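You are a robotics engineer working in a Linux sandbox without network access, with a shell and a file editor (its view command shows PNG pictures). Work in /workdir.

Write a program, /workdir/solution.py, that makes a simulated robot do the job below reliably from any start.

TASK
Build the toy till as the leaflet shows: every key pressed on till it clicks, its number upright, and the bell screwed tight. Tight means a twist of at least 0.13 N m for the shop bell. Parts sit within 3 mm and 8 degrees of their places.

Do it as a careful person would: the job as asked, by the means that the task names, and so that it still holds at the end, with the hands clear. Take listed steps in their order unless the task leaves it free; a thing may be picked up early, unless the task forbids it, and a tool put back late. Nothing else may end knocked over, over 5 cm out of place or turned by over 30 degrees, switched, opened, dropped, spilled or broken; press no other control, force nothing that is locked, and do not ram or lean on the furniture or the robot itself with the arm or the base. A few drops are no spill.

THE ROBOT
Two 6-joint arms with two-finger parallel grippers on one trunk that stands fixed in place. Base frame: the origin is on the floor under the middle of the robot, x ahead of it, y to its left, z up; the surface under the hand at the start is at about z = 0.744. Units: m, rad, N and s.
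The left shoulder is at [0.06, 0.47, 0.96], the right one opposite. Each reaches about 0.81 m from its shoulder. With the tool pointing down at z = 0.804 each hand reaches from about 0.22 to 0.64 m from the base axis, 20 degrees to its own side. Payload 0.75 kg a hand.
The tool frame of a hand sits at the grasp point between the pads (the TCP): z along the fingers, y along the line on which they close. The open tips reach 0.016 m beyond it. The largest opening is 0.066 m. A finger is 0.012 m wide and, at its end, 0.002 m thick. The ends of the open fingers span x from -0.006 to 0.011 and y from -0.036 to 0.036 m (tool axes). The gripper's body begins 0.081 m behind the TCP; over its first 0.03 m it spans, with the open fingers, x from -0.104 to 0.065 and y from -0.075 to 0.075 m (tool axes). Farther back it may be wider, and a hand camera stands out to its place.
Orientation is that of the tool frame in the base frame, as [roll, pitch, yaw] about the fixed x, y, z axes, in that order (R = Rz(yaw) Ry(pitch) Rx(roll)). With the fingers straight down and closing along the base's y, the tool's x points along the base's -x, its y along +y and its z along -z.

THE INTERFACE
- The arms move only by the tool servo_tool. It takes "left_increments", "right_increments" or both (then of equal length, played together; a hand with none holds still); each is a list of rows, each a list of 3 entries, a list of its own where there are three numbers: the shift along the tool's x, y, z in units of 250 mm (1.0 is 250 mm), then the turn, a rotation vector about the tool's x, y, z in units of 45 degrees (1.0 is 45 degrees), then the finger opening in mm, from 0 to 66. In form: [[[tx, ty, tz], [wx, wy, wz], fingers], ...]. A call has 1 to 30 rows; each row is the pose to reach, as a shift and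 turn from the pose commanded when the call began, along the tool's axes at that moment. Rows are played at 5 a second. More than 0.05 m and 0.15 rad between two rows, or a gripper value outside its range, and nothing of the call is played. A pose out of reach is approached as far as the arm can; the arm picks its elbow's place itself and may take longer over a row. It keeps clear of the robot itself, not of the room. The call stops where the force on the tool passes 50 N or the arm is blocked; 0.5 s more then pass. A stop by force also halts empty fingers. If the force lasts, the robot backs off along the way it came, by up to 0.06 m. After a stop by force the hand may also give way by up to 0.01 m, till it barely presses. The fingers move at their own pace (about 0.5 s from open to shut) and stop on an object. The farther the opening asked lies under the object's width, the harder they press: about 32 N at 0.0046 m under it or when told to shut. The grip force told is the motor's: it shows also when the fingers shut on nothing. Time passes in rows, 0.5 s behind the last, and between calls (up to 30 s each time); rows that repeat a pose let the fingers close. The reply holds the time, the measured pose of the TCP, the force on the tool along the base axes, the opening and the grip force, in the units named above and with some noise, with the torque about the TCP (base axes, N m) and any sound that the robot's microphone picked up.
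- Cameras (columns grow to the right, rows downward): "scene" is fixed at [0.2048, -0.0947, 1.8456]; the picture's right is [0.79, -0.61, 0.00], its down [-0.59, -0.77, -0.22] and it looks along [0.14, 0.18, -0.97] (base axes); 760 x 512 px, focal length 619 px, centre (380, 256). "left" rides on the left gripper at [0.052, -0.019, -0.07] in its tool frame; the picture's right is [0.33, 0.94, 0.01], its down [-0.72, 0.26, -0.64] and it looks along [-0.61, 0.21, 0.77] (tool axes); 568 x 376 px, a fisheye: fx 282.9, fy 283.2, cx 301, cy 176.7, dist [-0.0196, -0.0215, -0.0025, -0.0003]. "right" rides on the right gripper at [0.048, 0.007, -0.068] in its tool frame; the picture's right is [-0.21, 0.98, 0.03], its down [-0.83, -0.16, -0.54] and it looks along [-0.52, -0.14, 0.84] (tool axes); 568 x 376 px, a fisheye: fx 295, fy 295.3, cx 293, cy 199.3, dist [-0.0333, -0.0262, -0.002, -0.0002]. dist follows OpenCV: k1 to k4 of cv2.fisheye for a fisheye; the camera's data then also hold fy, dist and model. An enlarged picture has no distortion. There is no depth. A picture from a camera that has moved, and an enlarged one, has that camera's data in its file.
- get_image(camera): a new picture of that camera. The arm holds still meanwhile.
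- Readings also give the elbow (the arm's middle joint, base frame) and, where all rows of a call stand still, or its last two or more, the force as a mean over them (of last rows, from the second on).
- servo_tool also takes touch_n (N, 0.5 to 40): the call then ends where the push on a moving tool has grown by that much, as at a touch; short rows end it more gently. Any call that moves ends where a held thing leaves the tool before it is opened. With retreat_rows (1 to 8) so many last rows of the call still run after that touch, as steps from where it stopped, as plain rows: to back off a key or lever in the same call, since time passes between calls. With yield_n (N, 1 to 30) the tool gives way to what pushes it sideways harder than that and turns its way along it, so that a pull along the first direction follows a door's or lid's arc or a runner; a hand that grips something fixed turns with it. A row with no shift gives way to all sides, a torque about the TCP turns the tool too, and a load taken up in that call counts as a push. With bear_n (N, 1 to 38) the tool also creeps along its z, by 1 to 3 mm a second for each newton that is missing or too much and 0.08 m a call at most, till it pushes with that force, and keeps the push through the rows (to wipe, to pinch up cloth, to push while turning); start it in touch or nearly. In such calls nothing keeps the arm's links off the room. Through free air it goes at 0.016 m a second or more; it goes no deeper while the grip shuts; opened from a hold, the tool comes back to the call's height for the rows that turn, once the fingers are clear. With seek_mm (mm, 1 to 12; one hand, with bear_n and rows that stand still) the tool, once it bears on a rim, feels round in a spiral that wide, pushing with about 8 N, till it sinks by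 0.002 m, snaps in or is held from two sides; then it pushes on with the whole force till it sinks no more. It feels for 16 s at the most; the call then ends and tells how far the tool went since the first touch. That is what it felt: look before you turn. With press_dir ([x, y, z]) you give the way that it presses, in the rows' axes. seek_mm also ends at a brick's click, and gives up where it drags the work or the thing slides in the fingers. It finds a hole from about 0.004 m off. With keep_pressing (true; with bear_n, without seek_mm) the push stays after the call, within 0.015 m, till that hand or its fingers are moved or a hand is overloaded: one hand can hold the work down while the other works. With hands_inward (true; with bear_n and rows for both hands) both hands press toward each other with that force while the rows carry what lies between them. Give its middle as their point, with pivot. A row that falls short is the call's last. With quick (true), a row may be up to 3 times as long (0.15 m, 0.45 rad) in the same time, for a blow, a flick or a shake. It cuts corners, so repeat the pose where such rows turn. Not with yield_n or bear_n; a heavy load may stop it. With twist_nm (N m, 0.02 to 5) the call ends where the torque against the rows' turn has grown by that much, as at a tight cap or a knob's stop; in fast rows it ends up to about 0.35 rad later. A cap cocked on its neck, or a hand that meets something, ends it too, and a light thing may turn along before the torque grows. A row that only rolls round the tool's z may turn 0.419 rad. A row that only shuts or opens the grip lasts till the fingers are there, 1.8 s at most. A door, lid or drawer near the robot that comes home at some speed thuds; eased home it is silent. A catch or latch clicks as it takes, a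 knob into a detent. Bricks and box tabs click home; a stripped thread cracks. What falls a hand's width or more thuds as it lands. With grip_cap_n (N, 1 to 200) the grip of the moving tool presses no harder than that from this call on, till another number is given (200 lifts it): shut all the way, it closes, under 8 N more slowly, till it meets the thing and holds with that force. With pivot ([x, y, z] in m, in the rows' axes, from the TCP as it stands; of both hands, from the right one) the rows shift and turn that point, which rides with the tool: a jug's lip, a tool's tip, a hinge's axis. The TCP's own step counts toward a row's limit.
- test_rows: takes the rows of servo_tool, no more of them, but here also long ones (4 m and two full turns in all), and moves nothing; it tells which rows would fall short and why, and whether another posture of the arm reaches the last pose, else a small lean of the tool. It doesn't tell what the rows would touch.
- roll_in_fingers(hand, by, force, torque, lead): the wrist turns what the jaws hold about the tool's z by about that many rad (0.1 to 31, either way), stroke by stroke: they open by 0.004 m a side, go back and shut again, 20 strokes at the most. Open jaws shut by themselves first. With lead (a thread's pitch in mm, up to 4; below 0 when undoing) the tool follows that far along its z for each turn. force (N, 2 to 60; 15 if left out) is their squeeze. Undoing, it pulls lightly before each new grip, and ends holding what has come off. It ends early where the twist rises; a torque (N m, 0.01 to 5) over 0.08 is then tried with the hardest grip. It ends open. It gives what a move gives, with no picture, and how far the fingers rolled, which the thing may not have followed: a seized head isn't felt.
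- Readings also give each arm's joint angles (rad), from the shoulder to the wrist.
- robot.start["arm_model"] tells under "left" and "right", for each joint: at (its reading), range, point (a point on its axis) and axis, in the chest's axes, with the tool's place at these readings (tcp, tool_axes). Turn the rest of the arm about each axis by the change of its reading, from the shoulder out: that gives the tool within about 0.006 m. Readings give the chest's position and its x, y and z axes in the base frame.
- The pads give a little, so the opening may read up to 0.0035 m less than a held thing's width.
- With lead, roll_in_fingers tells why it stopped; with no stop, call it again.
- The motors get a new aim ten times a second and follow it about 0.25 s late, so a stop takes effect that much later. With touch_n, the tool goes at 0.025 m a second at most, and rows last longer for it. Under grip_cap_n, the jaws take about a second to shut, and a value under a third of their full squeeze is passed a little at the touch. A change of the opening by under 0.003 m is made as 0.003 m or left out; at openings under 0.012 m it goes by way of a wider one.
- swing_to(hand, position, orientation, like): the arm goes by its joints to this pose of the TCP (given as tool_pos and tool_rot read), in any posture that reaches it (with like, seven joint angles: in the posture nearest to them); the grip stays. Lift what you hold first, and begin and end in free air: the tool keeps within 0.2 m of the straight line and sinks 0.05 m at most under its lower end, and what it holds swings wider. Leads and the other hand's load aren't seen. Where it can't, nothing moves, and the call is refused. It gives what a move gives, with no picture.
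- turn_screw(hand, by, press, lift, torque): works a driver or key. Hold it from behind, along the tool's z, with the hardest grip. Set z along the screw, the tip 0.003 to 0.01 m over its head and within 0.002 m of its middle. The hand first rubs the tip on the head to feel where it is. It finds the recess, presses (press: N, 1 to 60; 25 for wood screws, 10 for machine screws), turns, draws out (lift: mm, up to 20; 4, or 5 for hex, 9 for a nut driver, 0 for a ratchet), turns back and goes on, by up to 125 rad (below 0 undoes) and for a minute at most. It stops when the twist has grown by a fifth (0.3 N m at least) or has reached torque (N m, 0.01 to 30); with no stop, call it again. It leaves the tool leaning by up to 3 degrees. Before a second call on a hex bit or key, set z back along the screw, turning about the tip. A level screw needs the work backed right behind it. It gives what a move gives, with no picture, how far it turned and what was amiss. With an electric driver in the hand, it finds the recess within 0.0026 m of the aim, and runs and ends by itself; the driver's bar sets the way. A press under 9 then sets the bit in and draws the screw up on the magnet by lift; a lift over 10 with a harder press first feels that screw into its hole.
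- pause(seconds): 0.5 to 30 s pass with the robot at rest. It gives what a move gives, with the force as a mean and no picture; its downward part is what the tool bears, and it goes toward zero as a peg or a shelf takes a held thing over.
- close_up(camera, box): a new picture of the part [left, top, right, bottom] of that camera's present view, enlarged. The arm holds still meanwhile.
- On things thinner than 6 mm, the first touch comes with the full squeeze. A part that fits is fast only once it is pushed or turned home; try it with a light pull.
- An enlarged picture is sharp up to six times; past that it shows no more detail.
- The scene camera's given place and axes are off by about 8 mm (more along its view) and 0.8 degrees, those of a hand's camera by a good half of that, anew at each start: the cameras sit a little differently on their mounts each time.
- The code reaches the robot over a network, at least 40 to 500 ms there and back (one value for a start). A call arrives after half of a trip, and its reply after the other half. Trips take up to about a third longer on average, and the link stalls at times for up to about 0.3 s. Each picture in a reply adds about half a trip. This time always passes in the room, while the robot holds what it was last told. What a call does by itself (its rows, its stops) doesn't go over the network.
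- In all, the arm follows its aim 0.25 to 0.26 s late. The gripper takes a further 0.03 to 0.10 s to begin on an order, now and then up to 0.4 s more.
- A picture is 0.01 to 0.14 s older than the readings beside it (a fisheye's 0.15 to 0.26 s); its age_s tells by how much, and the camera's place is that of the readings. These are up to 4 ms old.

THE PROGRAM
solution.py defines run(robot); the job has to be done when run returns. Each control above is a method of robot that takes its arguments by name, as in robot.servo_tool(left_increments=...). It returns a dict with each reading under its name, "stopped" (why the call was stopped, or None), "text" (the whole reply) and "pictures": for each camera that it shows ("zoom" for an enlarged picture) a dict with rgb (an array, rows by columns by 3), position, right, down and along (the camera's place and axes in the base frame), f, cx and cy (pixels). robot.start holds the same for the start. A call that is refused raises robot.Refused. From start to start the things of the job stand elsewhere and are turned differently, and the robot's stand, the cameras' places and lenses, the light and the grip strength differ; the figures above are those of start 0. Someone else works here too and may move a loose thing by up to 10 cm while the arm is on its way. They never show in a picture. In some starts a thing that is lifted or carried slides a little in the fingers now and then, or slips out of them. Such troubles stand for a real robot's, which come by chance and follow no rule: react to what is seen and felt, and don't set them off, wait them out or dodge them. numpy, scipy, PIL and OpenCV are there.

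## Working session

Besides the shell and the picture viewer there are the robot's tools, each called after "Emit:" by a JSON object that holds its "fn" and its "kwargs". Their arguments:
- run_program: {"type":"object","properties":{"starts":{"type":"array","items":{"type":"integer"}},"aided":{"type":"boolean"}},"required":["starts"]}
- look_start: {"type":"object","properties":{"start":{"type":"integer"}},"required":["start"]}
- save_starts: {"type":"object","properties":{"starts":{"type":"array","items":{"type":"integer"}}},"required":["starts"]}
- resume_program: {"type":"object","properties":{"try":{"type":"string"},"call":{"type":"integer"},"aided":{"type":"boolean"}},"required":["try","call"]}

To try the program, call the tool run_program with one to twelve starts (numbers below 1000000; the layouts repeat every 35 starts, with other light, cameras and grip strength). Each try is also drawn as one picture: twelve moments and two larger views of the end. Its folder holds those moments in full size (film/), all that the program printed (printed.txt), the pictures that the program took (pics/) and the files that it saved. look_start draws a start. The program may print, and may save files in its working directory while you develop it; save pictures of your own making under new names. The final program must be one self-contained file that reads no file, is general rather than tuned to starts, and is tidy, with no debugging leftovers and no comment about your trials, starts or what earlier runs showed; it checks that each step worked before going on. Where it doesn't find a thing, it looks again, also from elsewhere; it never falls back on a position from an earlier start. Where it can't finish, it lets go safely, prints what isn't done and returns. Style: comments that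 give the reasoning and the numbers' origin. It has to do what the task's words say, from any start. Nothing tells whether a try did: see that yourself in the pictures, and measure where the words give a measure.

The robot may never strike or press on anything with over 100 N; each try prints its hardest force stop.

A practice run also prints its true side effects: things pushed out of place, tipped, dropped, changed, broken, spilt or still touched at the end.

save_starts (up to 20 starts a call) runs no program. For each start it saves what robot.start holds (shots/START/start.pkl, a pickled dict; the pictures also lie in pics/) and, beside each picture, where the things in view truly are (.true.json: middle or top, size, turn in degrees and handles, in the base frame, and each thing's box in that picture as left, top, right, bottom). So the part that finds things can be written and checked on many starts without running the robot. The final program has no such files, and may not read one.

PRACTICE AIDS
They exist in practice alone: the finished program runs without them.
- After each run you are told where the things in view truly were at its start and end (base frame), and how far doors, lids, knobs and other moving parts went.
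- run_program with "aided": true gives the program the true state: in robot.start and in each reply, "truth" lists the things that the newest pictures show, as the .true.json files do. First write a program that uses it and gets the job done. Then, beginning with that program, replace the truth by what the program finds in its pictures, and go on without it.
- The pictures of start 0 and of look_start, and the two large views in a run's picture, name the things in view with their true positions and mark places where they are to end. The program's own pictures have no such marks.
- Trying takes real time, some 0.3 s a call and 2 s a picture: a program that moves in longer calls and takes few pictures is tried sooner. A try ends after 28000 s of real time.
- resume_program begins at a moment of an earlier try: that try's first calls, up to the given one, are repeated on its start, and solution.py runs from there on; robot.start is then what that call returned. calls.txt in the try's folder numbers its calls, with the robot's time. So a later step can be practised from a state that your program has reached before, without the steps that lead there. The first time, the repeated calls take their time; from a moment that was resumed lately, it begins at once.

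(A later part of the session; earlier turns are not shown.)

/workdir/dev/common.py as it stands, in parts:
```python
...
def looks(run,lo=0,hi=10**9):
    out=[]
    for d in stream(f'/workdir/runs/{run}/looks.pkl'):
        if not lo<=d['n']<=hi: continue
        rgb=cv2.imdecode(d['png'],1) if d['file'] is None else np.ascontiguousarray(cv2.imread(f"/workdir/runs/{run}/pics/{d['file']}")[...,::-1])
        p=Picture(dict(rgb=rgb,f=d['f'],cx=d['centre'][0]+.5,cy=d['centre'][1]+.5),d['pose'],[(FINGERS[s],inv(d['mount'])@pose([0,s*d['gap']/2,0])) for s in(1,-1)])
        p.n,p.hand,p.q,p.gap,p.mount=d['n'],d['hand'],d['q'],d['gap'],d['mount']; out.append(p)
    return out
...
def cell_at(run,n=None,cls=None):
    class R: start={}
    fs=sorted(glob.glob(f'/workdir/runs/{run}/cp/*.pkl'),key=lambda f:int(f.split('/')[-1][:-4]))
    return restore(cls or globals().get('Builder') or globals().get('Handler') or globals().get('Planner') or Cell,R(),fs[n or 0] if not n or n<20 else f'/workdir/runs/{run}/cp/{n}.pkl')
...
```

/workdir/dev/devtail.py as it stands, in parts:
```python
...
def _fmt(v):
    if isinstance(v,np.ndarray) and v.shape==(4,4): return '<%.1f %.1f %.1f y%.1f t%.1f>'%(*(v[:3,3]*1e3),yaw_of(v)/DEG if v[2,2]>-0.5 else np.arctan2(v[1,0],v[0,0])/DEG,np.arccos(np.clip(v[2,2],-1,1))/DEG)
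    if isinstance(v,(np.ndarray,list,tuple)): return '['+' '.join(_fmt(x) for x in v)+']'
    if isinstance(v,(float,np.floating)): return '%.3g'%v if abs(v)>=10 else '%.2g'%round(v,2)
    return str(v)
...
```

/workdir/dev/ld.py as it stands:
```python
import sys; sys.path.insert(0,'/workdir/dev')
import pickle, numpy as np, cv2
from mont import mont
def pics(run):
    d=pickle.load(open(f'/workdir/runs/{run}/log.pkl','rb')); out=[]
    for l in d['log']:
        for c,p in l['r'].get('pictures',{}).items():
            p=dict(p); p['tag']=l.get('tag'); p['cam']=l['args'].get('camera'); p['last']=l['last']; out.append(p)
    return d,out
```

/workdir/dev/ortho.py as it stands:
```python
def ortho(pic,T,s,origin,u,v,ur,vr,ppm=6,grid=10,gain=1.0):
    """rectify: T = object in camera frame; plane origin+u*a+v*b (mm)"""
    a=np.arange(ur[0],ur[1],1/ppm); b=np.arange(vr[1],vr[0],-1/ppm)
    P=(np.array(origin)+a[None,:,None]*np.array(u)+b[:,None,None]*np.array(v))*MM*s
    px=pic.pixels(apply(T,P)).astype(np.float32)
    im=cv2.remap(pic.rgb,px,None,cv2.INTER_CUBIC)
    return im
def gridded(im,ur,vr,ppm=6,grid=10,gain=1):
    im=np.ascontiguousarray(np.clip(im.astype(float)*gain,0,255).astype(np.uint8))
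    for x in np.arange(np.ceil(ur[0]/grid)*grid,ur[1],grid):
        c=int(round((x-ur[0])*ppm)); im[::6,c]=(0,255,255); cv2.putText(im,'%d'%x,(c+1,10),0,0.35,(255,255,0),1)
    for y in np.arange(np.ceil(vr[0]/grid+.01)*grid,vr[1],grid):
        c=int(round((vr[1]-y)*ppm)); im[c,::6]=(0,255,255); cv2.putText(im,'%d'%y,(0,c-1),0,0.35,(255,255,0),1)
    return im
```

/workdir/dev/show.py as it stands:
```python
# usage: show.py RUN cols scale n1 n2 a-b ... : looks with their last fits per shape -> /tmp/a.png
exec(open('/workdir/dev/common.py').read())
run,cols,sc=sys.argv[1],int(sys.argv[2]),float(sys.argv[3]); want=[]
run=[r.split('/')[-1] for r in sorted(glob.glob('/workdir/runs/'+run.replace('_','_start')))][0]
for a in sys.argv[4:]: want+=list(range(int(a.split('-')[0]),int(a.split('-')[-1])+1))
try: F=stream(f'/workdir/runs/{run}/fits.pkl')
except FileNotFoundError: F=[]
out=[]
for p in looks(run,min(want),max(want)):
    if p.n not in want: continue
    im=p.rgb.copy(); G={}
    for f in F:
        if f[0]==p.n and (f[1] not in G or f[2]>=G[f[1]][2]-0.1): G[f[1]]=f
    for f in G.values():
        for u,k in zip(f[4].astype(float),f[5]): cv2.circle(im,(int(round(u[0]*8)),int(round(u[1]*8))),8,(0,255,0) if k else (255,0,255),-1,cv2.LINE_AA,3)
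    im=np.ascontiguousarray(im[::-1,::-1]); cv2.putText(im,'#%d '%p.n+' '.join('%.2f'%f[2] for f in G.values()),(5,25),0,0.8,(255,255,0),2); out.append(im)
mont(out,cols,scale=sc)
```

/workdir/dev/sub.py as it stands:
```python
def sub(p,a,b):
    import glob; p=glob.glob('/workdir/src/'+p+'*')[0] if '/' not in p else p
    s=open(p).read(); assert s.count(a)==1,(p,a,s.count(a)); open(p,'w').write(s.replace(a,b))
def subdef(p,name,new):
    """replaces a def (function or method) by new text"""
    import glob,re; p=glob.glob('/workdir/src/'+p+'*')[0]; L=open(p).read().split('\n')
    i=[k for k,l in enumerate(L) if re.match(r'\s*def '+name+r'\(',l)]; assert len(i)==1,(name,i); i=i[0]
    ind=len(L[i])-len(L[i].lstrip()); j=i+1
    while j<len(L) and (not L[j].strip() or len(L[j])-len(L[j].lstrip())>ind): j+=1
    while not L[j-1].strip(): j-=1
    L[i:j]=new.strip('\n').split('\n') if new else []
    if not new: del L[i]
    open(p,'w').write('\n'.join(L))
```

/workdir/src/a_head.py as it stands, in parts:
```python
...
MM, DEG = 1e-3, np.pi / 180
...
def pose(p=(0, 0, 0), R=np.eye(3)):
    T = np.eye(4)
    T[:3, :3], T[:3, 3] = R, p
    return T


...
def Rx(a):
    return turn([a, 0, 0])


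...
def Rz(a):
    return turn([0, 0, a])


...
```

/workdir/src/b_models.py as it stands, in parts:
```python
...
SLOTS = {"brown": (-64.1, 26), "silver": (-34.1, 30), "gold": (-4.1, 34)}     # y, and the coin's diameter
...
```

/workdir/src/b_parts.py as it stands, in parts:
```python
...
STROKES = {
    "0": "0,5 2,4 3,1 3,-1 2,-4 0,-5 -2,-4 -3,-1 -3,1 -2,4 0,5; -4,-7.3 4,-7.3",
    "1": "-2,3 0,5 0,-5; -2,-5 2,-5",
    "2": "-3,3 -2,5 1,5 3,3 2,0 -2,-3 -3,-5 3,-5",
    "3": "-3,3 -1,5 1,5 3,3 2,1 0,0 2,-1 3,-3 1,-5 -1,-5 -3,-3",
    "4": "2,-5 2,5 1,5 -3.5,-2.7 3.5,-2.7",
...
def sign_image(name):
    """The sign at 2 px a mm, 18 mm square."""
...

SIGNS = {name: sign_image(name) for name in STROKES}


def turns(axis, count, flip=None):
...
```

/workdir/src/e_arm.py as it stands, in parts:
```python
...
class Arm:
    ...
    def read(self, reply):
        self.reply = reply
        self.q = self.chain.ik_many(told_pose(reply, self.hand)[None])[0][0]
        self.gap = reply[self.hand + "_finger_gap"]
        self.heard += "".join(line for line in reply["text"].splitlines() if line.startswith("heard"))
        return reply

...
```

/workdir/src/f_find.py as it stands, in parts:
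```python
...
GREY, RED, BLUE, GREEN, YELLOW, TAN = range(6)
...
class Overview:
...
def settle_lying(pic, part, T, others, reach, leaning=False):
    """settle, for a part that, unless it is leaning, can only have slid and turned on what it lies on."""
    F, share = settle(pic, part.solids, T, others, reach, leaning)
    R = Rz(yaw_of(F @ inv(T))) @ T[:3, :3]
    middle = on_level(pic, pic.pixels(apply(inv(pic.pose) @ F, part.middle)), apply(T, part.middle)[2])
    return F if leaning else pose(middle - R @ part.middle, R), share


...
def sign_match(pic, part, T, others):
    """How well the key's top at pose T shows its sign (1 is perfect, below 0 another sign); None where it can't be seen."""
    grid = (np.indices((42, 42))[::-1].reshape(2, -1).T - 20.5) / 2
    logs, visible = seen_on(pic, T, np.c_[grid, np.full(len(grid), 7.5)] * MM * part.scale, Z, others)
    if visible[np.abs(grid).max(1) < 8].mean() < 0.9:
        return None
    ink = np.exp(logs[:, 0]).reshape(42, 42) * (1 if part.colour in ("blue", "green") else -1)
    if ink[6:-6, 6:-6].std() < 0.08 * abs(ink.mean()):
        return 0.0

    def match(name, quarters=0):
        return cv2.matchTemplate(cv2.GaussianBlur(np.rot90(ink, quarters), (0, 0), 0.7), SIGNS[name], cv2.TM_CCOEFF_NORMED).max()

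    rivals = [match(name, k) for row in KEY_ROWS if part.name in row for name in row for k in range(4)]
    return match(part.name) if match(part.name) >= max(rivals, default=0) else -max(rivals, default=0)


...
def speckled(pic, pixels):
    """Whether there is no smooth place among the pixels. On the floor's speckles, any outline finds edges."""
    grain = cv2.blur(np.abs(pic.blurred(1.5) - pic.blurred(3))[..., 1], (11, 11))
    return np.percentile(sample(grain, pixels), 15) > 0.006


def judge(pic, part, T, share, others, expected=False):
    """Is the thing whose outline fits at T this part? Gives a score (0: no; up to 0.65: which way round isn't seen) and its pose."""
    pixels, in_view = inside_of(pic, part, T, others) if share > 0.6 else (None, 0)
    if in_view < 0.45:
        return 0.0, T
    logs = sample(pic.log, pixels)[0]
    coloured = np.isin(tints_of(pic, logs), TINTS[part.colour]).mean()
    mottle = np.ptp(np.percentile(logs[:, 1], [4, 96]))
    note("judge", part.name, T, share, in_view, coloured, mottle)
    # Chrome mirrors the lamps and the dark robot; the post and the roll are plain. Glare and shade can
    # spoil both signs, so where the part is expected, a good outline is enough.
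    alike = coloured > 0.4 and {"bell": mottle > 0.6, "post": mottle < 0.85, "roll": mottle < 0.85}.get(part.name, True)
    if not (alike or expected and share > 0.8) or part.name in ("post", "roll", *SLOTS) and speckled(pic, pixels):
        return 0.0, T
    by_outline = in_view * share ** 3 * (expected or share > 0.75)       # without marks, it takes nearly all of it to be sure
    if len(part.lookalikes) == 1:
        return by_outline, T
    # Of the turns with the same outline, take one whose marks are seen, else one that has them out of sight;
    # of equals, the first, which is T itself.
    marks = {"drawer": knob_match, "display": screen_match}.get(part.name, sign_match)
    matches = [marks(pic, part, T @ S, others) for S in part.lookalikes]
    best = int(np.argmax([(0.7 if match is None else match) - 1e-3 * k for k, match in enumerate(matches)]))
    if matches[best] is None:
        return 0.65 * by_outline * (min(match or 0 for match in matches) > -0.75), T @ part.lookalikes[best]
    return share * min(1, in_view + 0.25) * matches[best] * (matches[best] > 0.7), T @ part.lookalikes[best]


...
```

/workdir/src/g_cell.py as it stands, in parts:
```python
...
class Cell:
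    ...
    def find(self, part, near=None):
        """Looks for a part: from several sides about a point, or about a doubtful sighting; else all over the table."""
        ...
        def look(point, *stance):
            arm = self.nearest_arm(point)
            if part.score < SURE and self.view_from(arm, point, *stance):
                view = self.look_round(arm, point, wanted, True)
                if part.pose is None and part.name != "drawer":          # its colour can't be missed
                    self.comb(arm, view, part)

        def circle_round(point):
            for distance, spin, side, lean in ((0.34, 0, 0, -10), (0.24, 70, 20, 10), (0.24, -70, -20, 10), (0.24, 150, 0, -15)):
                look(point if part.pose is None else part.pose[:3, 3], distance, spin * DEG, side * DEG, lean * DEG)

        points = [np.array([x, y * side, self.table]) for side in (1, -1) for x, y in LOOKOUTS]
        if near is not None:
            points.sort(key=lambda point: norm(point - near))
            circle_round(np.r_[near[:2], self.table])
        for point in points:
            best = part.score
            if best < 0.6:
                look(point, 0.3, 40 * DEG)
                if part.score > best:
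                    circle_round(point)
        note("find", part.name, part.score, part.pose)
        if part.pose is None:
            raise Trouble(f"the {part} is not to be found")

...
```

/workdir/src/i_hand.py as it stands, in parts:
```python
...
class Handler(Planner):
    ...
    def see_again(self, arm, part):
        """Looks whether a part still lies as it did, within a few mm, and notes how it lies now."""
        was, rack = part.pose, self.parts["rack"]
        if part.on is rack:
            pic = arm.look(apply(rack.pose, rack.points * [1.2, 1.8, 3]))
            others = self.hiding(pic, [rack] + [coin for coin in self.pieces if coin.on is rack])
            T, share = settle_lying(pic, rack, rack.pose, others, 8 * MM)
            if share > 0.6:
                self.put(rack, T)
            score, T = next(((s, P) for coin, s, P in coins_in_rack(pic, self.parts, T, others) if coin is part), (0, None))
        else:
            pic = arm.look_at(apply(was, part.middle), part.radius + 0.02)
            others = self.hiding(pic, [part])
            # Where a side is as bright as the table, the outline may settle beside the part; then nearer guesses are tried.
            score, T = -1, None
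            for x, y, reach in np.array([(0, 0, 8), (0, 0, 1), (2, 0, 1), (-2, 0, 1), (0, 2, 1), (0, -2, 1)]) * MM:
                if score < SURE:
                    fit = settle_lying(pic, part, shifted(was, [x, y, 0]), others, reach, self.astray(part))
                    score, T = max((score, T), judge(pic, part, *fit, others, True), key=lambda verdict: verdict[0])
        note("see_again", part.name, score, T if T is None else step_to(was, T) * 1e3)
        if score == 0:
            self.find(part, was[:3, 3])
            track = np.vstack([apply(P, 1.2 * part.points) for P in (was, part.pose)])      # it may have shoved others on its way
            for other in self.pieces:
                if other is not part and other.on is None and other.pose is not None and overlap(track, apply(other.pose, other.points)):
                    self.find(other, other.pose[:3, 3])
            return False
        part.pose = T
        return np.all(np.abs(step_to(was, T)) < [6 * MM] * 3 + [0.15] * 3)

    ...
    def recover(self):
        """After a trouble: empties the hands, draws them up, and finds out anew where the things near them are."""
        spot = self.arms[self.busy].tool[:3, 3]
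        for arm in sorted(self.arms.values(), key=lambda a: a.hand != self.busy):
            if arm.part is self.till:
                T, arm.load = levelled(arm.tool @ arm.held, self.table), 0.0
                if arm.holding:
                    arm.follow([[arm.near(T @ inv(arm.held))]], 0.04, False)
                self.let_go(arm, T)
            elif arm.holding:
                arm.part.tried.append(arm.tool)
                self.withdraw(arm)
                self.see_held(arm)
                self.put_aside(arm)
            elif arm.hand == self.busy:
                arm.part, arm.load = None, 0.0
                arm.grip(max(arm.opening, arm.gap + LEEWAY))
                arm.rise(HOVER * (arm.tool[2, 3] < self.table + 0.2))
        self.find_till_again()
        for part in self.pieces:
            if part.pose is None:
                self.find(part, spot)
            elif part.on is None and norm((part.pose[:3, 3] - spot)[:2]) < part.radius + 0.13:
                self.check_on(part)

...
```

```bash
cd /workdir && OMP_NUM_THREADS=1 python3 dev/show.py 044_start102 4 0.55 647 655 674 761 1752 1753 1767 1776; awk -F'[# ]' '($2>=1778 && $2<=1863)' runs/044_start102/notes.txt | grep "identify" | grep -v "identify.* 0$" | cut -c1-120 | awk '{printf "%s %s %s:%s; ",$1,$4,$5,$9}'; sed -n '28,118p' src/f_find.py
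```

```text
#1778 [0.16 0.2:0.45; #1783 [0.22 0.22:0.44; #1799 [0.19 -0.01:0.35;                 T = fit.T
            best = max(best, fit, key=lambda f: f.share)
    return best


SURE = 0.75                                          # a sighting that scores this needs no second one
GREY, RED, BLUE, GREEN, YELLOW, TAN = range(6)
# What each colour may look like: in some light, brass and copper can't be told from wood.
TINTS = {"grey": [GREY], "chrome": [GREY], "blue": [BLUE], "green": [GREEN], "yellow": [YELLOW],
         "wood": [YELLOW, TAN], "brown": [YELLOW, TAN]}


def tints_of(pic, logs):
    """Sorts log colours into tints. The picture's grey things, which are mostly table, set the white balance."""
    tint = (pic.log - pic.log[..., 1:2])[::8, ::8].reshape(-1, 3)
    greys = tint[(norm(tint) < 0.2) & (pic.log[::8, ::8, 1].ravel() > 4.3)]
    r, g, b = np.moveaxis(logs - (np.median(greys, 0) if len(greys) > 200 else 0), -1, 0)
    return np.select([(r - g > 0.72) & (g - b < 0.3), (b - r > 0.35) & (b - g > 0.12), (g - r > 0.25) & (g > b),
                      (g - b > 0.55) & (g - b > 1.8 * (r - g)), (r - g > 0.32) | (r - b > 0.25)], [RED, BLUE, GREEN, YELLOW, TAN], GREY)


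class Overview:
    """A wide picture, shrunk to about 1.2 mm a pixel and sorted into bare table and patches of colour."""

    def __init__(self, pic, table):
        self.pic, self.table = pic, table
        distance = apply(inv(pic.pose), on_level(pic, pic.size / 2, table))[2]
        self.step = max(1, round(1.2 * MM * pic.f / distance))
        self.per_m = pic.f / distance / self.step
        log = pic.blurred(0.7 * self.step)[::self.step, ::self.step]
        self.tints = tints_of(pic, log)
        ground = on_level(pic, np.indices(log.shape[:2])[::-1].transpose(1, 2, 0) * self.step, table)
        light = log.mean(2)
        slope = np.hypot(*np.gradient(light))
        self.hidden = self.covered(pic.fingers, 3)
        # The table is the smooth grey that hangs together over a hand's breadth at least. The leaflet's
        # paper is lighter by 0.2 or more, and the robot's own plate darker by 0.6.
        smooth = (self.tints == GREY) & (slope < 0.02) & ~self.hidden
        count, labels = cv2.connectedComponents(cv2.erode(smooth.astype(np.uint8), np.ones((3, 3))), connectivity=4)
        areas = np.bincount(labels.ravel(), minlength=count)
        shades = np.bincount(labels.ravel(), light.ravel(), count) / np.maximum(areas, 1)
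        central = smooth & (np.abs(ground[..., 0] - 0.45) < 0.19) & (np.abs(ground[..., 1]) < 0.55)
        usual = np.median(light[central if central.sum() > 200 else ~self.hidden])
        wide = (areas > (0.05 * self.per_m) ** 2) & (shades < usual + 0.15) & (shades > usual - 0.5) & (np.arange(count) > 0)
        self.bare = cv2.dilate(wide[labels].astype(np.uint8), np.ones((3, 3))) > 0
        self.plain = self.bare | smooth & (light < usual)          # that, and the table in deep shade
        # White parts are grey too, but their tops are lighter than what lies round them.
        self.light = light - cv2.medianBlur(np.uint8(np.clip(100 * (light - 3.1), 0, 255)), 61) / 100 > 3.1 + 0.12
        self.stuff = ((self.tints == TAN) | (self.tints == GREY) & (light > usual + 0.1)) & ~self.bare & ~self.hidden

    def shows(self, mask, points):
        """Which of the room's points fall on the mask."""
        px = self.pic.pixels(apply(inv(self.pic.pose), points))
        index = np.clip(np.rint(px / self.step), 0, np.array(mask.shape[::-1]) - 1).astype(int)
        return mask[index[:, 1], index[:, 0]] & self.pic.inside(px)

    def covered(self, bodies, margin):
        """The pixels that bodies in the camera's frame cover."""
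        mask = np.zeros(self.tints.shape, np.uint8)
        for solids, T in bodies:
            for solid in solids:
                px = np.clip(self.pic.pixels(apply(T, solid.points)) / self.step, -3e4, 3e4)
                cv2.fillConvexPoly(mask, cv2.convexHull(px.round().astype(np.int32)), 1)
        return cv2.dilate(mask, np.ones((2 * margin + 1,) * 2)) > 0

    def patches(self, colour, known):
        """The patches of a colour that lie on the table and that no known body explains: (pixel, length in m)."""
        explained = self.covered(known, 2)
        mask = np.isin(self.tints, TINTS[colour]) & ~self.bare & ~self.hidden & ~explained
        if colour == "grey":
            mask = cv2.morphologyEx(np.uint8(mask & self.light), cv2.MORPH_CLOSE, np.ones((5, 5)))
        width = 2
        if colour == "chrome":                       # a mirror has any tint and lightness: all that is sure is its size
            mask, width = ~self.bare & ~self.hidden & ~explained & (self.tints != TAN), round(0.024 * self.per_m)
            mask = cv2.morphologyEx(np.uint8(mask), cv2.MORPH_CLOSE, np.ones((7, 7)))
        mask = cv2.morphologyEx(np.uint8(mask), cv2.MORPH_OPEN, cv2.getStructuringElement(cv2.MORPH_ELLIPSE, (width, width)))
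        for blob in blobs(mask, (5 * MM * self.per_m) ** 2):
            middle, sides, _ = cv2.minAreaRect(blob)
            around = middle + circle(max(sides) / 2 + 0.025 * self.per_m, 0)[None, :, :2]
            pixel = np.array(middle) * self.step
            point = on_level(self.pic, pixel, self.table + 0.015)
            if sample(np.float32(self.plain | explained), around).mean() > 0.2 and in_reach(point):
                yield pixel, max(sides) * self.step * apply(inv(self.pic.pose), point)[2] / self.pic.f

    def unexplained(self, known):
        """Pixels, 2 cm apart, on anything at all that has table beside it and that no known body explains."""
        pitch = round(0.02 * self.per_m)
        other = cv2.blur(np.float32(~self.plain & ~self.hidden & ~self.covered(known, 3)), (pitch, pitch)) > 0.3
        beside = cv2.blur(np.float32(self.plain), (3 * pitch, 3 * pitch)) > 0.15
        pixels = np.argwhere((other & beside)[::pitch, ::pitch])[:, ::-1] * pitch * self.step
        return [pixel for pixel in pixels if in_reach(on_level(self.pic, pixel, self.table + 0.015))]Traceback (most recent call last):
  File "/workdir/dev/show.py", line 4, in <module>
    run=[r.split('/')[-1] for r in sorted(glob.glob('/workdir/runs/'+run.replace('_','_start')))][0]
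        ~~~~~~~~~~~~~~~~~~~~~~~~~~~~~~~~~~~~~~~~~~~~~~~~~~~~~~~~~~~~~~~~~~~~~~~~~~~~~~~~~~~~~~~~~^^^
IndexError: list index out of range
```

View /tmp/a.png

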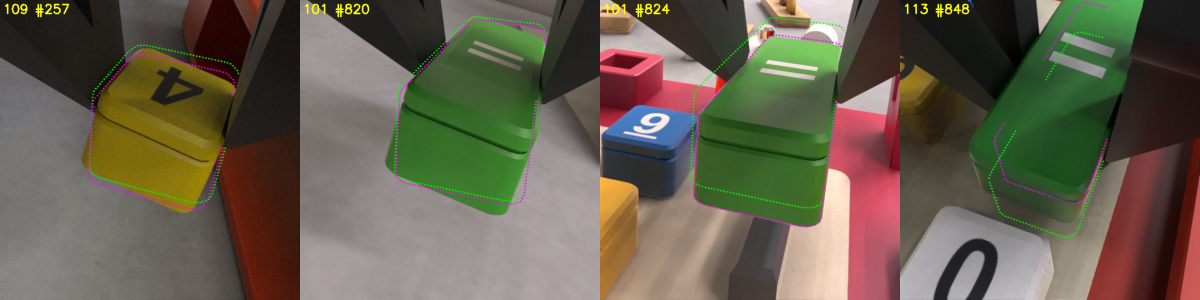

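```bash
cd /workdir && OMP_NUM_THREADS=1 python3 dev/show.py 044_102 4 0.55 647 655 674 761 1752 1767 1776 1783; grep "^#1783" runs/044_start102/notes.txt
```

```text
#1783 3225s judge 2 <227.8 213.9 743.6 y133.8 t90.0> 1 0.67 1 0.6
#1783 3225s identify [0.22 0.22 0.75] 0.03 2 0.44
```

View /tmp/a.png

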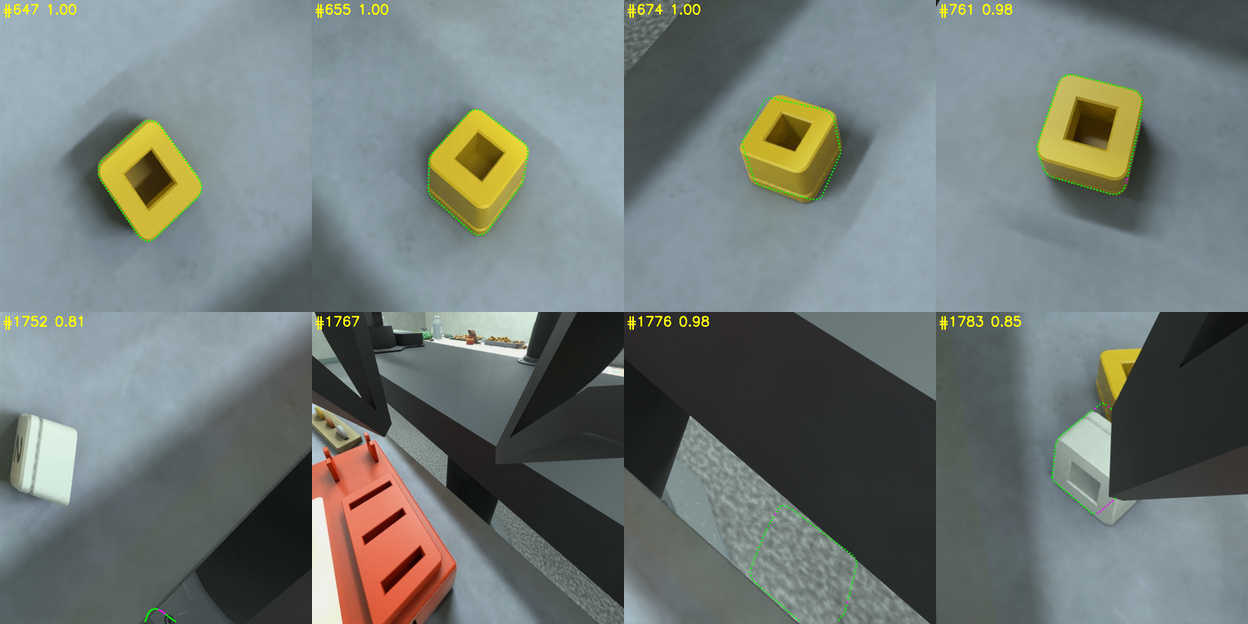

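```bash
cd /workdir && python3 - <<'EOF'
exec(open('/workdir/dev/sub.py').read())
sub('f_find','''    return match(part.name) if match(part.name) >= max(rivals, default=0) else -max(rivals, default=0)
''','''    if match("socket") > max(rivals, default=1):
        return 0.0
    return match(part.name) if match(part.name) >= max(rivals, default=0) else -max(rivals, default=0)
''')
sub('b_parts','''SIGNS = {name: sign_image(name) for name in STROKES}
''','''SIGNS = {name: sign_image(name) for name in STROKES}
SIGNS["socket"] = cv2.GaussianBlur(np.pad(np.ones((18, 18), np.float32), 9), (0, 0), 0.8)        # the 9 mm hole in a key's underside
''')
sub('f_find','''    if not (alike or expected and share > 0.8) or part.name in ("post", "roll", *SLOTS) and speckled(pic, pixels):
''','''    if not (alike or expected and share > 0.8):
''')
sub('f_find','''    if len(part.lookalikes) == 1:
        return by_outline, T
''','''    by_outline *= not (part.colour in ("grey", "brown") and speckled(pic, pixels))
    if len(part.lookalikes) == 1:
        return by_outline, T
''')
sub('f_find','''GREY, RED, BLUE''','''LIKELY = 0.6                                         # one that scores this is the part, though its marks may be out of sight
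GREY, RED, BLUE''')
sub('g_cell','''                if part.pose is None and part.name != "drawer":          # its colour can't be missed''','''                if part.score < LIKELY and part.name != "drawer":        # its colour can't be missed''')
sub('g_cell','look(point if part.pose is None else part.pose[:3, 3]','look(point if part.score < LIKELY else part.pose[:3, 3]')
sub('g_cell','''            if best < 0.6:''','''            if best < LIKELY:''')
sub('g_cell','''                    circle_round(point)
''','''                    circle_round(part.pose[:3, 3])
''')
sub('i_hand','''        part.pose = T
        return np.all(''','''        part.pose, part.score = T, max(score, part.score)
        return np.all(''')
sub('i_hand','''            if part.pose is None:
                self.find(part, spot)''','''            if part.pose is None or part.on is None and part.score < LIKELY:
                self.find(part, spot)''')
EOF
cat > /tmp/t2.py <<'EOF'
exec(open('/workdir/dev/common.py').read())
import re
c=cell_at('040_start102',625); r='044_start102'
for k,name,T in [(k,'6',pose([.2448,.2448,.7406],Rz(6.7*DEG))) for k in(647,655,664,674,688,692,722,761)]+[(1776,'2',pose([.1683,.1833,.7406])),(1768,'2',pose([.172,.1495,.7436],Rz(.07)@Rx(np.pi/2)))]:
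    pic=looks(r,k,k)[0]; part=c.parts[name]; others=pic.fingers
    fit=settle_lying(pic,part,T,others,4*MM); s,P=judge(pic,part,*fit,others)
    print(k,round(s,2),_fmt(P),[sign_match(pic,part,fit[0]@S,others) for S in part.lookalikes[:2]])
EOF
OMP_NUM_THREADS=1 python3 /tmp/t2.py; cat > /tmp/t4.py <<'EOF'
exec(open('/workdir/dev/common.py').read())
import re
# does the socket test ever take a true sign for a socket?
bad=n=0
for run in sorted(glob.glob('/workdir/runs/040_*')+glob.glob('/workdir/runs/039_*')):
    r=run.split('/')[-1]; c=cell_at(r); L=open(run+'/notes.txt').read().split('\n')
    for a,b in zip(L,L[1:]):
        m=re.match(r'#(\d+) \S+ judge ([0-6]) <(\S+) (\S+) (\S+) y(\S+) t0.0',a); m2=re.match(r'#\d+ \S+ see_again \d (\S+)',b)
        if m and m2 and float(m2[1])>0.7:
            pic=looks(r,int(m[1]),int(m[1]))[0]; T=pose(np.array([m[3],m[4],m[5]],float)*MM,Rz(float(m[6])*DEG))
            v=sign_match(pic,c.parts[m[2]],T,[]); n+=1
            if not v or v<0.7: bad+=1; print(r,m[1],m[2],v,m2[1])
print(n,bad)
EOF
OMP_NUM_THREADS=1 python3 /tmp/t4.py | tail -5
```

```text
647 0.65 <244.8 244.8 740.6 y6.7 t180.0> [0.0, 0.0]
655 0.65 <245.5 244.5 740.6 y6.5 t180.0> [0.0, 0.0]
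664 0.65 <244.0 243.9 740.6 y6.8 t180.0> [0.0, 0.0]
674 0.65 <243.8 245.2 740.6 y6.7 t180.0> [0.0, 0.0]
688 0.65 <245.7 244.8 740.6 y6.7 t180.0> [0.0, 0.0]
692 0.59 <246.0 244.3 740.6 y6.7 t180.0> [0.0, 0.0]
722 0.65 <243.5 244.6 740.6 y7.9 t180.0> [0.0, 0.0]
761 0.63 <244.3 244.0 740.6 y6.5 t180.0> [0.0, 0.0]
1776 0.0 <168.3 183.3 740.6 y0.9 t180.0> [0.0, 0.0]
1768 0.3 <172.2 149.0 743.6 y6.9 t90.0> [None, None]
281 0
```

```bash
cd /workdir && ls && cat dev/final.py && cat dev/build.sh && wc -l src/*.py
```

```text
dev
old
pics
runs
shots
solution.py
src
start0
"""writes solution.py without the dev harness, and lints it"""
import ast,glob,re,builtins,collections
src=''.join(open(f).read() for f in sorted(glob.glob('/workdir/src/[a-z]_*.py')))
L=src.split('\n'); drop=set()
for n in ast.walk(ast.parse(src)):
    if isinstance(n,ast.Expr) and isinstance(n.value,ast.Call) and getattr(n.value.func,'id','') in('note','checkpoint'):
        drop|=set(range(n.lineno-1,n.end_lineno))
out='\n'.join(l for i,l in enumerate(L) if i not in drop)
open('/workdir/solution.py','w').write(out)
t=ast.parse(out)
assert not re.search(r'\b(note|checkpoint)\(',out)
loads=collections.Counter(n.id for n in ast.walk(t) if isinstance(n,ast.Name) and isinstance(n.ctx,ast.Load))
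attrs=collections.Counter(n.attr for n in ast.walk(t) if isinstance(n,ast.Attribute) and isinstance(n.ctx,ast.Load))
for n in ast.walk(t):
    if isinstance(n,(ast.FunctionDef,ast.ClassDef)) and not loads[n.name] and not attrs[n.name] and n.name[:2]!='__' and n.name!='run': print('unused def',n.name)
    if isinstance(n,ast.Attribute) and isinstance(n.ctx,ast.Store) and not attrs[n.attr]: print('unused attr',n.attr)
    if isinstance(n,ast.FunctionDef):
        ld={m.id for m in ast.walk(n) if isinstance(m,ast.Name) and isinstance(m.ctx,ast.Load)}
        st={m.id for m in ast.walk(n) if isinstance(m,ast.Name) and isinstance(m.ctx,ast.Store)}|{a.arg for a in n.args.args}
        if st-ld-{'_'}: print('unused in',n.name,st-ld-{'_'})
for n in t.body:
    if isinstance(n,ast.Assign):
        for m in ast.walk(n.targets[0]):
            if isinstance(m,ast.Name) and not loads[m.id]: print('unused const',m.id)
    if isinstance(n,(ast.Import,ast.ImportFrom)):
        for a in n.names:
            if not loads[a.asname or a.name]: print('unused import',a.name)
print(len(out.split('\n')),'lines; longest',max(map(len,out.split('\n'))))
#!/bin/bash
# usage: dev/build.sh [experiment.py]  -> solution.py with the dev harness
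cd /workdir; cat src/[a-z]_*.py $1 dev/devtail.py > solution.py; python3 -c "import solution"
    96 src/a_head.py
    99 src/b_models.py
   127 src/b_parts.py
   196 src/c_vision.py
   106 src/d_kin.py
   212 src/e_arm.py
   305 src/f_find.py
   334 src/g_cell.py
   196 src/h_plan.py
   335 src/i_hand.py
   337 src/j_build.py
  2343 total
```

```bash
cd /workdir && cat src/a_head.py && grep -n "found" src/*.py | head -60
```

```text
"""Builds the toy till as its leaflet shows."""
import itertools

import cv2
import numpy as np
from scipy.spatial import ConvexHull
from scipy.spatial.transform import Rotation

cv2.setNumThreads(1)
MM, DEG = 1e-3, np.pi / 180
HANDS = ("left", "right")


class Trouble(Exception):
    """A step did not work; the text says what was seen."""


# ---------------------------------------------------------------- geometry

def pose(p=(0, 0, 0), R=np.eye(3)):
    T = np.eye(4)
    T[:3, :3], T[:3, 3] = R, p
    return T


def inv(T):
    return pose(-T[:3, :3].T @ T[:3, 3], T[:3, :3].T)


def apply(T, points):
    return np.asarray(points) @ T[:3, :3].T + T[:3, 3]


def turn(vector):
    return cv2.Rodrigues(np.asarray(vector, float))[0]


def turn_of(R):
    return Rotation.from_matrix(R[:3, :3]).as_rotvec()


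def Rx(a):
    return turn([a, 0, 0])


def Ry(a):
    return turn([0, a, 0])


def Rz(a):
    return turn([0, 0, a])


def yaw_of(T):
    return np.arctan2(T[1, 0] - T[0, 1], T[0, 0] + T[1, 1])


def wrap(angle, period=2 * np.pi):
    return (angle + period / 2) % period - period / 2


def norm(v):
    return np.linalg.norm(v, axis=-1)


def unit(v):
    return np.asarray(v) / norm(v)[..., None]


def shifted(T, by):
    return pose(T[:3, 3] + by, T[:3, :3])


def raised(T, dz):
    return shifted(T, [0, 0, dz])


def levelled(T, z):
    """T stood upright at the height z."""
    return pose([*T[:2, 3], z], Rz(yaw_of(T)))


def overlap(a, b):
    """Do two sets of points cover any of the same ground?"""
    return cv2.intersectConvexConvex(*(cv2.convexHull(np.float32(p[:, :2] / MM)) for p in (a, b)))[0] > 0


def nudge(T, step):
    """T moved by a shift and a turn (six numbers) in its own axes."""
    return T @ pose(step[:3], turn(step[3:]))


def step_to(A, B):
    """The six numbers that nudge A onto B."""
    D = inv(A) @ B
    return np.r_[D[:3, 3], turn_of(D)]
src/b_models.py:60:# Sizes are in mm at the kit's middle size; all parts grow or shrink by one factor, found at the start.
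src/c_vision.py:144:    """A shape's pose in the camera's frame, the share of its outline found, and how sure the pose is."""
src/c_vision.py:146:    def __init__(self, T, share=0.0, information=np.zeros((6, 6)), found=None):
src/c_vision.py:147:        self.T, self.share, self.information, self.found = T, share, information, found
src/c_vision.py:195:    found = points, normals, owners, start + offsets[rows, best, None] * normals, good
src/c_vision.py:196:    return Fit(T, good.mean(), information, found)
src/d_kin.py:12:    """One arm's kinematics, from the robot's own model, with the errors found by calibration."""
src/f_find.py:13:    found = cv2.findContours(mask.astype(np.uint8), cv2.RETR_EXTERNAL, cv2.CHAIN_APPROX_SIMPLE)[0]
src/f_find.py:14:    return sorted((c[:, 0] for c in found if cv2.contourArea(c) >= least), key=cv2.contourArea, reverse=True)
src/f_find.py:128:    """Fits a shape that is at rest near pose T. Gives its pose and the share of its outline found.
src/g_cell.py:154:        if part.name == "rack":                      # the rack counts as found when its coins are
src/g_cell.py:218:            raise Trouble(f"the {part} is not to be found")
src/i_hand.py:125:        found = inv(part.pose) @ arm.tool
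src/i_hand.py:126:        grasp = grasps[np.argmin(np.sum((grasps - found) ** 2 * [1, 1, 1, 1e3], (1, 2)))]
src/i_hand.py:127:        arm.part, arm.held = part, inv(nudge(grasp, step_to(grasp, found) * [1, 0, 1, 0, 1, 0]))
```

```bash
cd /workdir && dev/build.sh && tail -60 solution.py
```

```text
_ST={'n':0,'t':0,'fits':0}
def _fmt(v):
    if isinstance(v,np.ndarray) and v.shape==(4,4): return '<%.1f %.1f %.1f y%.1f t%.1f>'%(*(v[:3,3]*1e3),yaw_of(v)/DEG if v[2,2]>-0.5 else np.arctan2(v[1,0],v[0,0])/DEG,np.arccos(np.clip(v[2,2],-1,1))/DEG)
    if isinstance(v,(np.ndarray,list,tuple)): return '['+' '.join(_fmt(x) for x in v)+']'
    if isinstance(v,(float,np.floating)): return '%.3g'%v if abs(v)>=10 else '%.2g'%round(v,2)
    return str(v)
def note(*a):
    with open('notes.txt','a') as f: print('#%d %.0fs'%(_ST['n'],_ST['t']),*[_fmt(v) for v in a],file=f)
class _Rec:
    def __init__(s,r): s._r=r; s.start=r.start; s.Refused=r.Refused
    def __getattr__(s,name):
        def call(**k):
            r=getattr(s._r,name)(**k); _ST['n']+=1; _ST['t']=r.get('t',_ST['t'])
            with open('calls.pkl','ab') as f: _pk.dump((_ST['n'],name,k,{a:b for a,b in r.items() if a!='pictures'}),f)
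            extra=[l for l in r['text'].split('\n') if not l.startswith(('t:','left_','right_','chest','left joints','right joints','stops so far'))]
            if name not in('close_up','get_image','test_rows') and (extra or r['stopped']): note('  REPLY',name,extra)
            return r
        return call
_look=Arm.look
def _look2(self,points):
    pic=_look(self,points); pic.n=_ST['n']
    d={k:v for k,v in pic.__dict__.items() if k in('pose','f','centre','n')}
    d.update(hand=self.hand,q=self.q,gap=self.gap,mount=self.chain.mount,file=max((f for f in _os.listdir('pics') if f.endswith('zoom.png')),key=lambda f:int(f.split('_')[0])) if _os.path.isdir('pics') and any(f.endswith('zoom.png') for f in _os.listdir('pics')) else None)
    if d['file'] is None: d['png']=cv2.imencode('.png',pic.rgb)[1]
    with open('looks.pkl','ab') as f: _pk.dump(d,f)
    return pic
Arm.look=_look2
_fit=fit_shape
def fit_shape(pic,solids,*a,**k):
    fit=_fit(pic,solids,*a,**k)
    if fit.found is not None and hasattr(pic,'n'):
        with open('fits.pkl','ab') as f: _pk.dump((pic.n,len(solids),fit.share,fit.T,pic.pixels(apply(fit.T,fit.found[0])).astype(np.float16),fit.found[4]),f)
    return fit
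def _state(cell):
    return dict(cell={k:v for k,v in cell.__dict__.items() if k not in('robot','arms','parts')},start=_ST['start'],
        arms={h:({k:(v.name if k=='part' and v else v) for k,v in a.__dict__.items() if k not in('robot','chain','reply','other')},a.chain.__dict__) for h,a in cell.arms.items()},
        parts={n:{**{k:getattr(p,k) for k in('pose','score','clicked','done')},'on':p.on and p.on.name} for n,p in cell.parts.items()})
def checkpoint(cell,tag):
    import zlib
    _os.makedirs('cp',exist_ok=True); open('cp/%d.pkl'%_ST['n'],'wb').write(zlib.compress(_pk.dumps(_state(cell)),1)); note('CHECKPOINT',tag)
def restore(cls,robot,path):
    import zlib
    d=_pk.loads(zlib.decompress(open(path,'rb').read())); st=d['start']; now=robot.start; robot.start=_ST['start']=st
    for p in st['pictures'].values(): p['rgb']=np.zeros(p['shape'],np.uint8)
    c=cls(robot); c.__dict__.update(d['cell']); c.parts=kit(c.scale); _ST['n']=int(path.split('/')[-1][:-4])
    for n,v in d['parts'].items(): c.parts[n].__dict__.update(v); c.parts[n].on=c.parts.get(v.get('on'))
    for h,(a,ch) in d['arms'].items():
        c.arms[h].__dict__.update(a); c.arms[h].chain.__dict__.update(ch); c.arms[h].part=c.parts.get(a['part'])
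        if a['habit'].shape[1]==2: c.arms[h].habit=np.pad(a['habit'],((0,0),(0,1))); c.arms[h].doubt=np.pad(a['doubt'],((0,0),(0,1),(0,1)))
    for p in st['pictures'].values(): del p['rgb']
    if 'left_tool_pos' in now:
        for a in c.arms.values(): a.read(now)
    return c
_run=run
def run(robot):
    t0=_tm.time(); c0=_tm.process_time()
    _ST['start']={**robot.start,'pictures':{c:{**{k:v for k,v in p.items() if k!='rgb'},'shape':p['rgb'].shape} for c,p in robot.start['pictures'].items()}}
    try: _run(_Rec(robot))
    except Exception: note(_tb.format_exc()); print('EXC',_tb.format_exc()[-100:])
    import resource; print('real %.0f s, cpu %.0f s, %d MB'%(_tm.time()-t0,_tm.process_time()-c0,resource.getrusage(0).ru_maxrss/1024))
```

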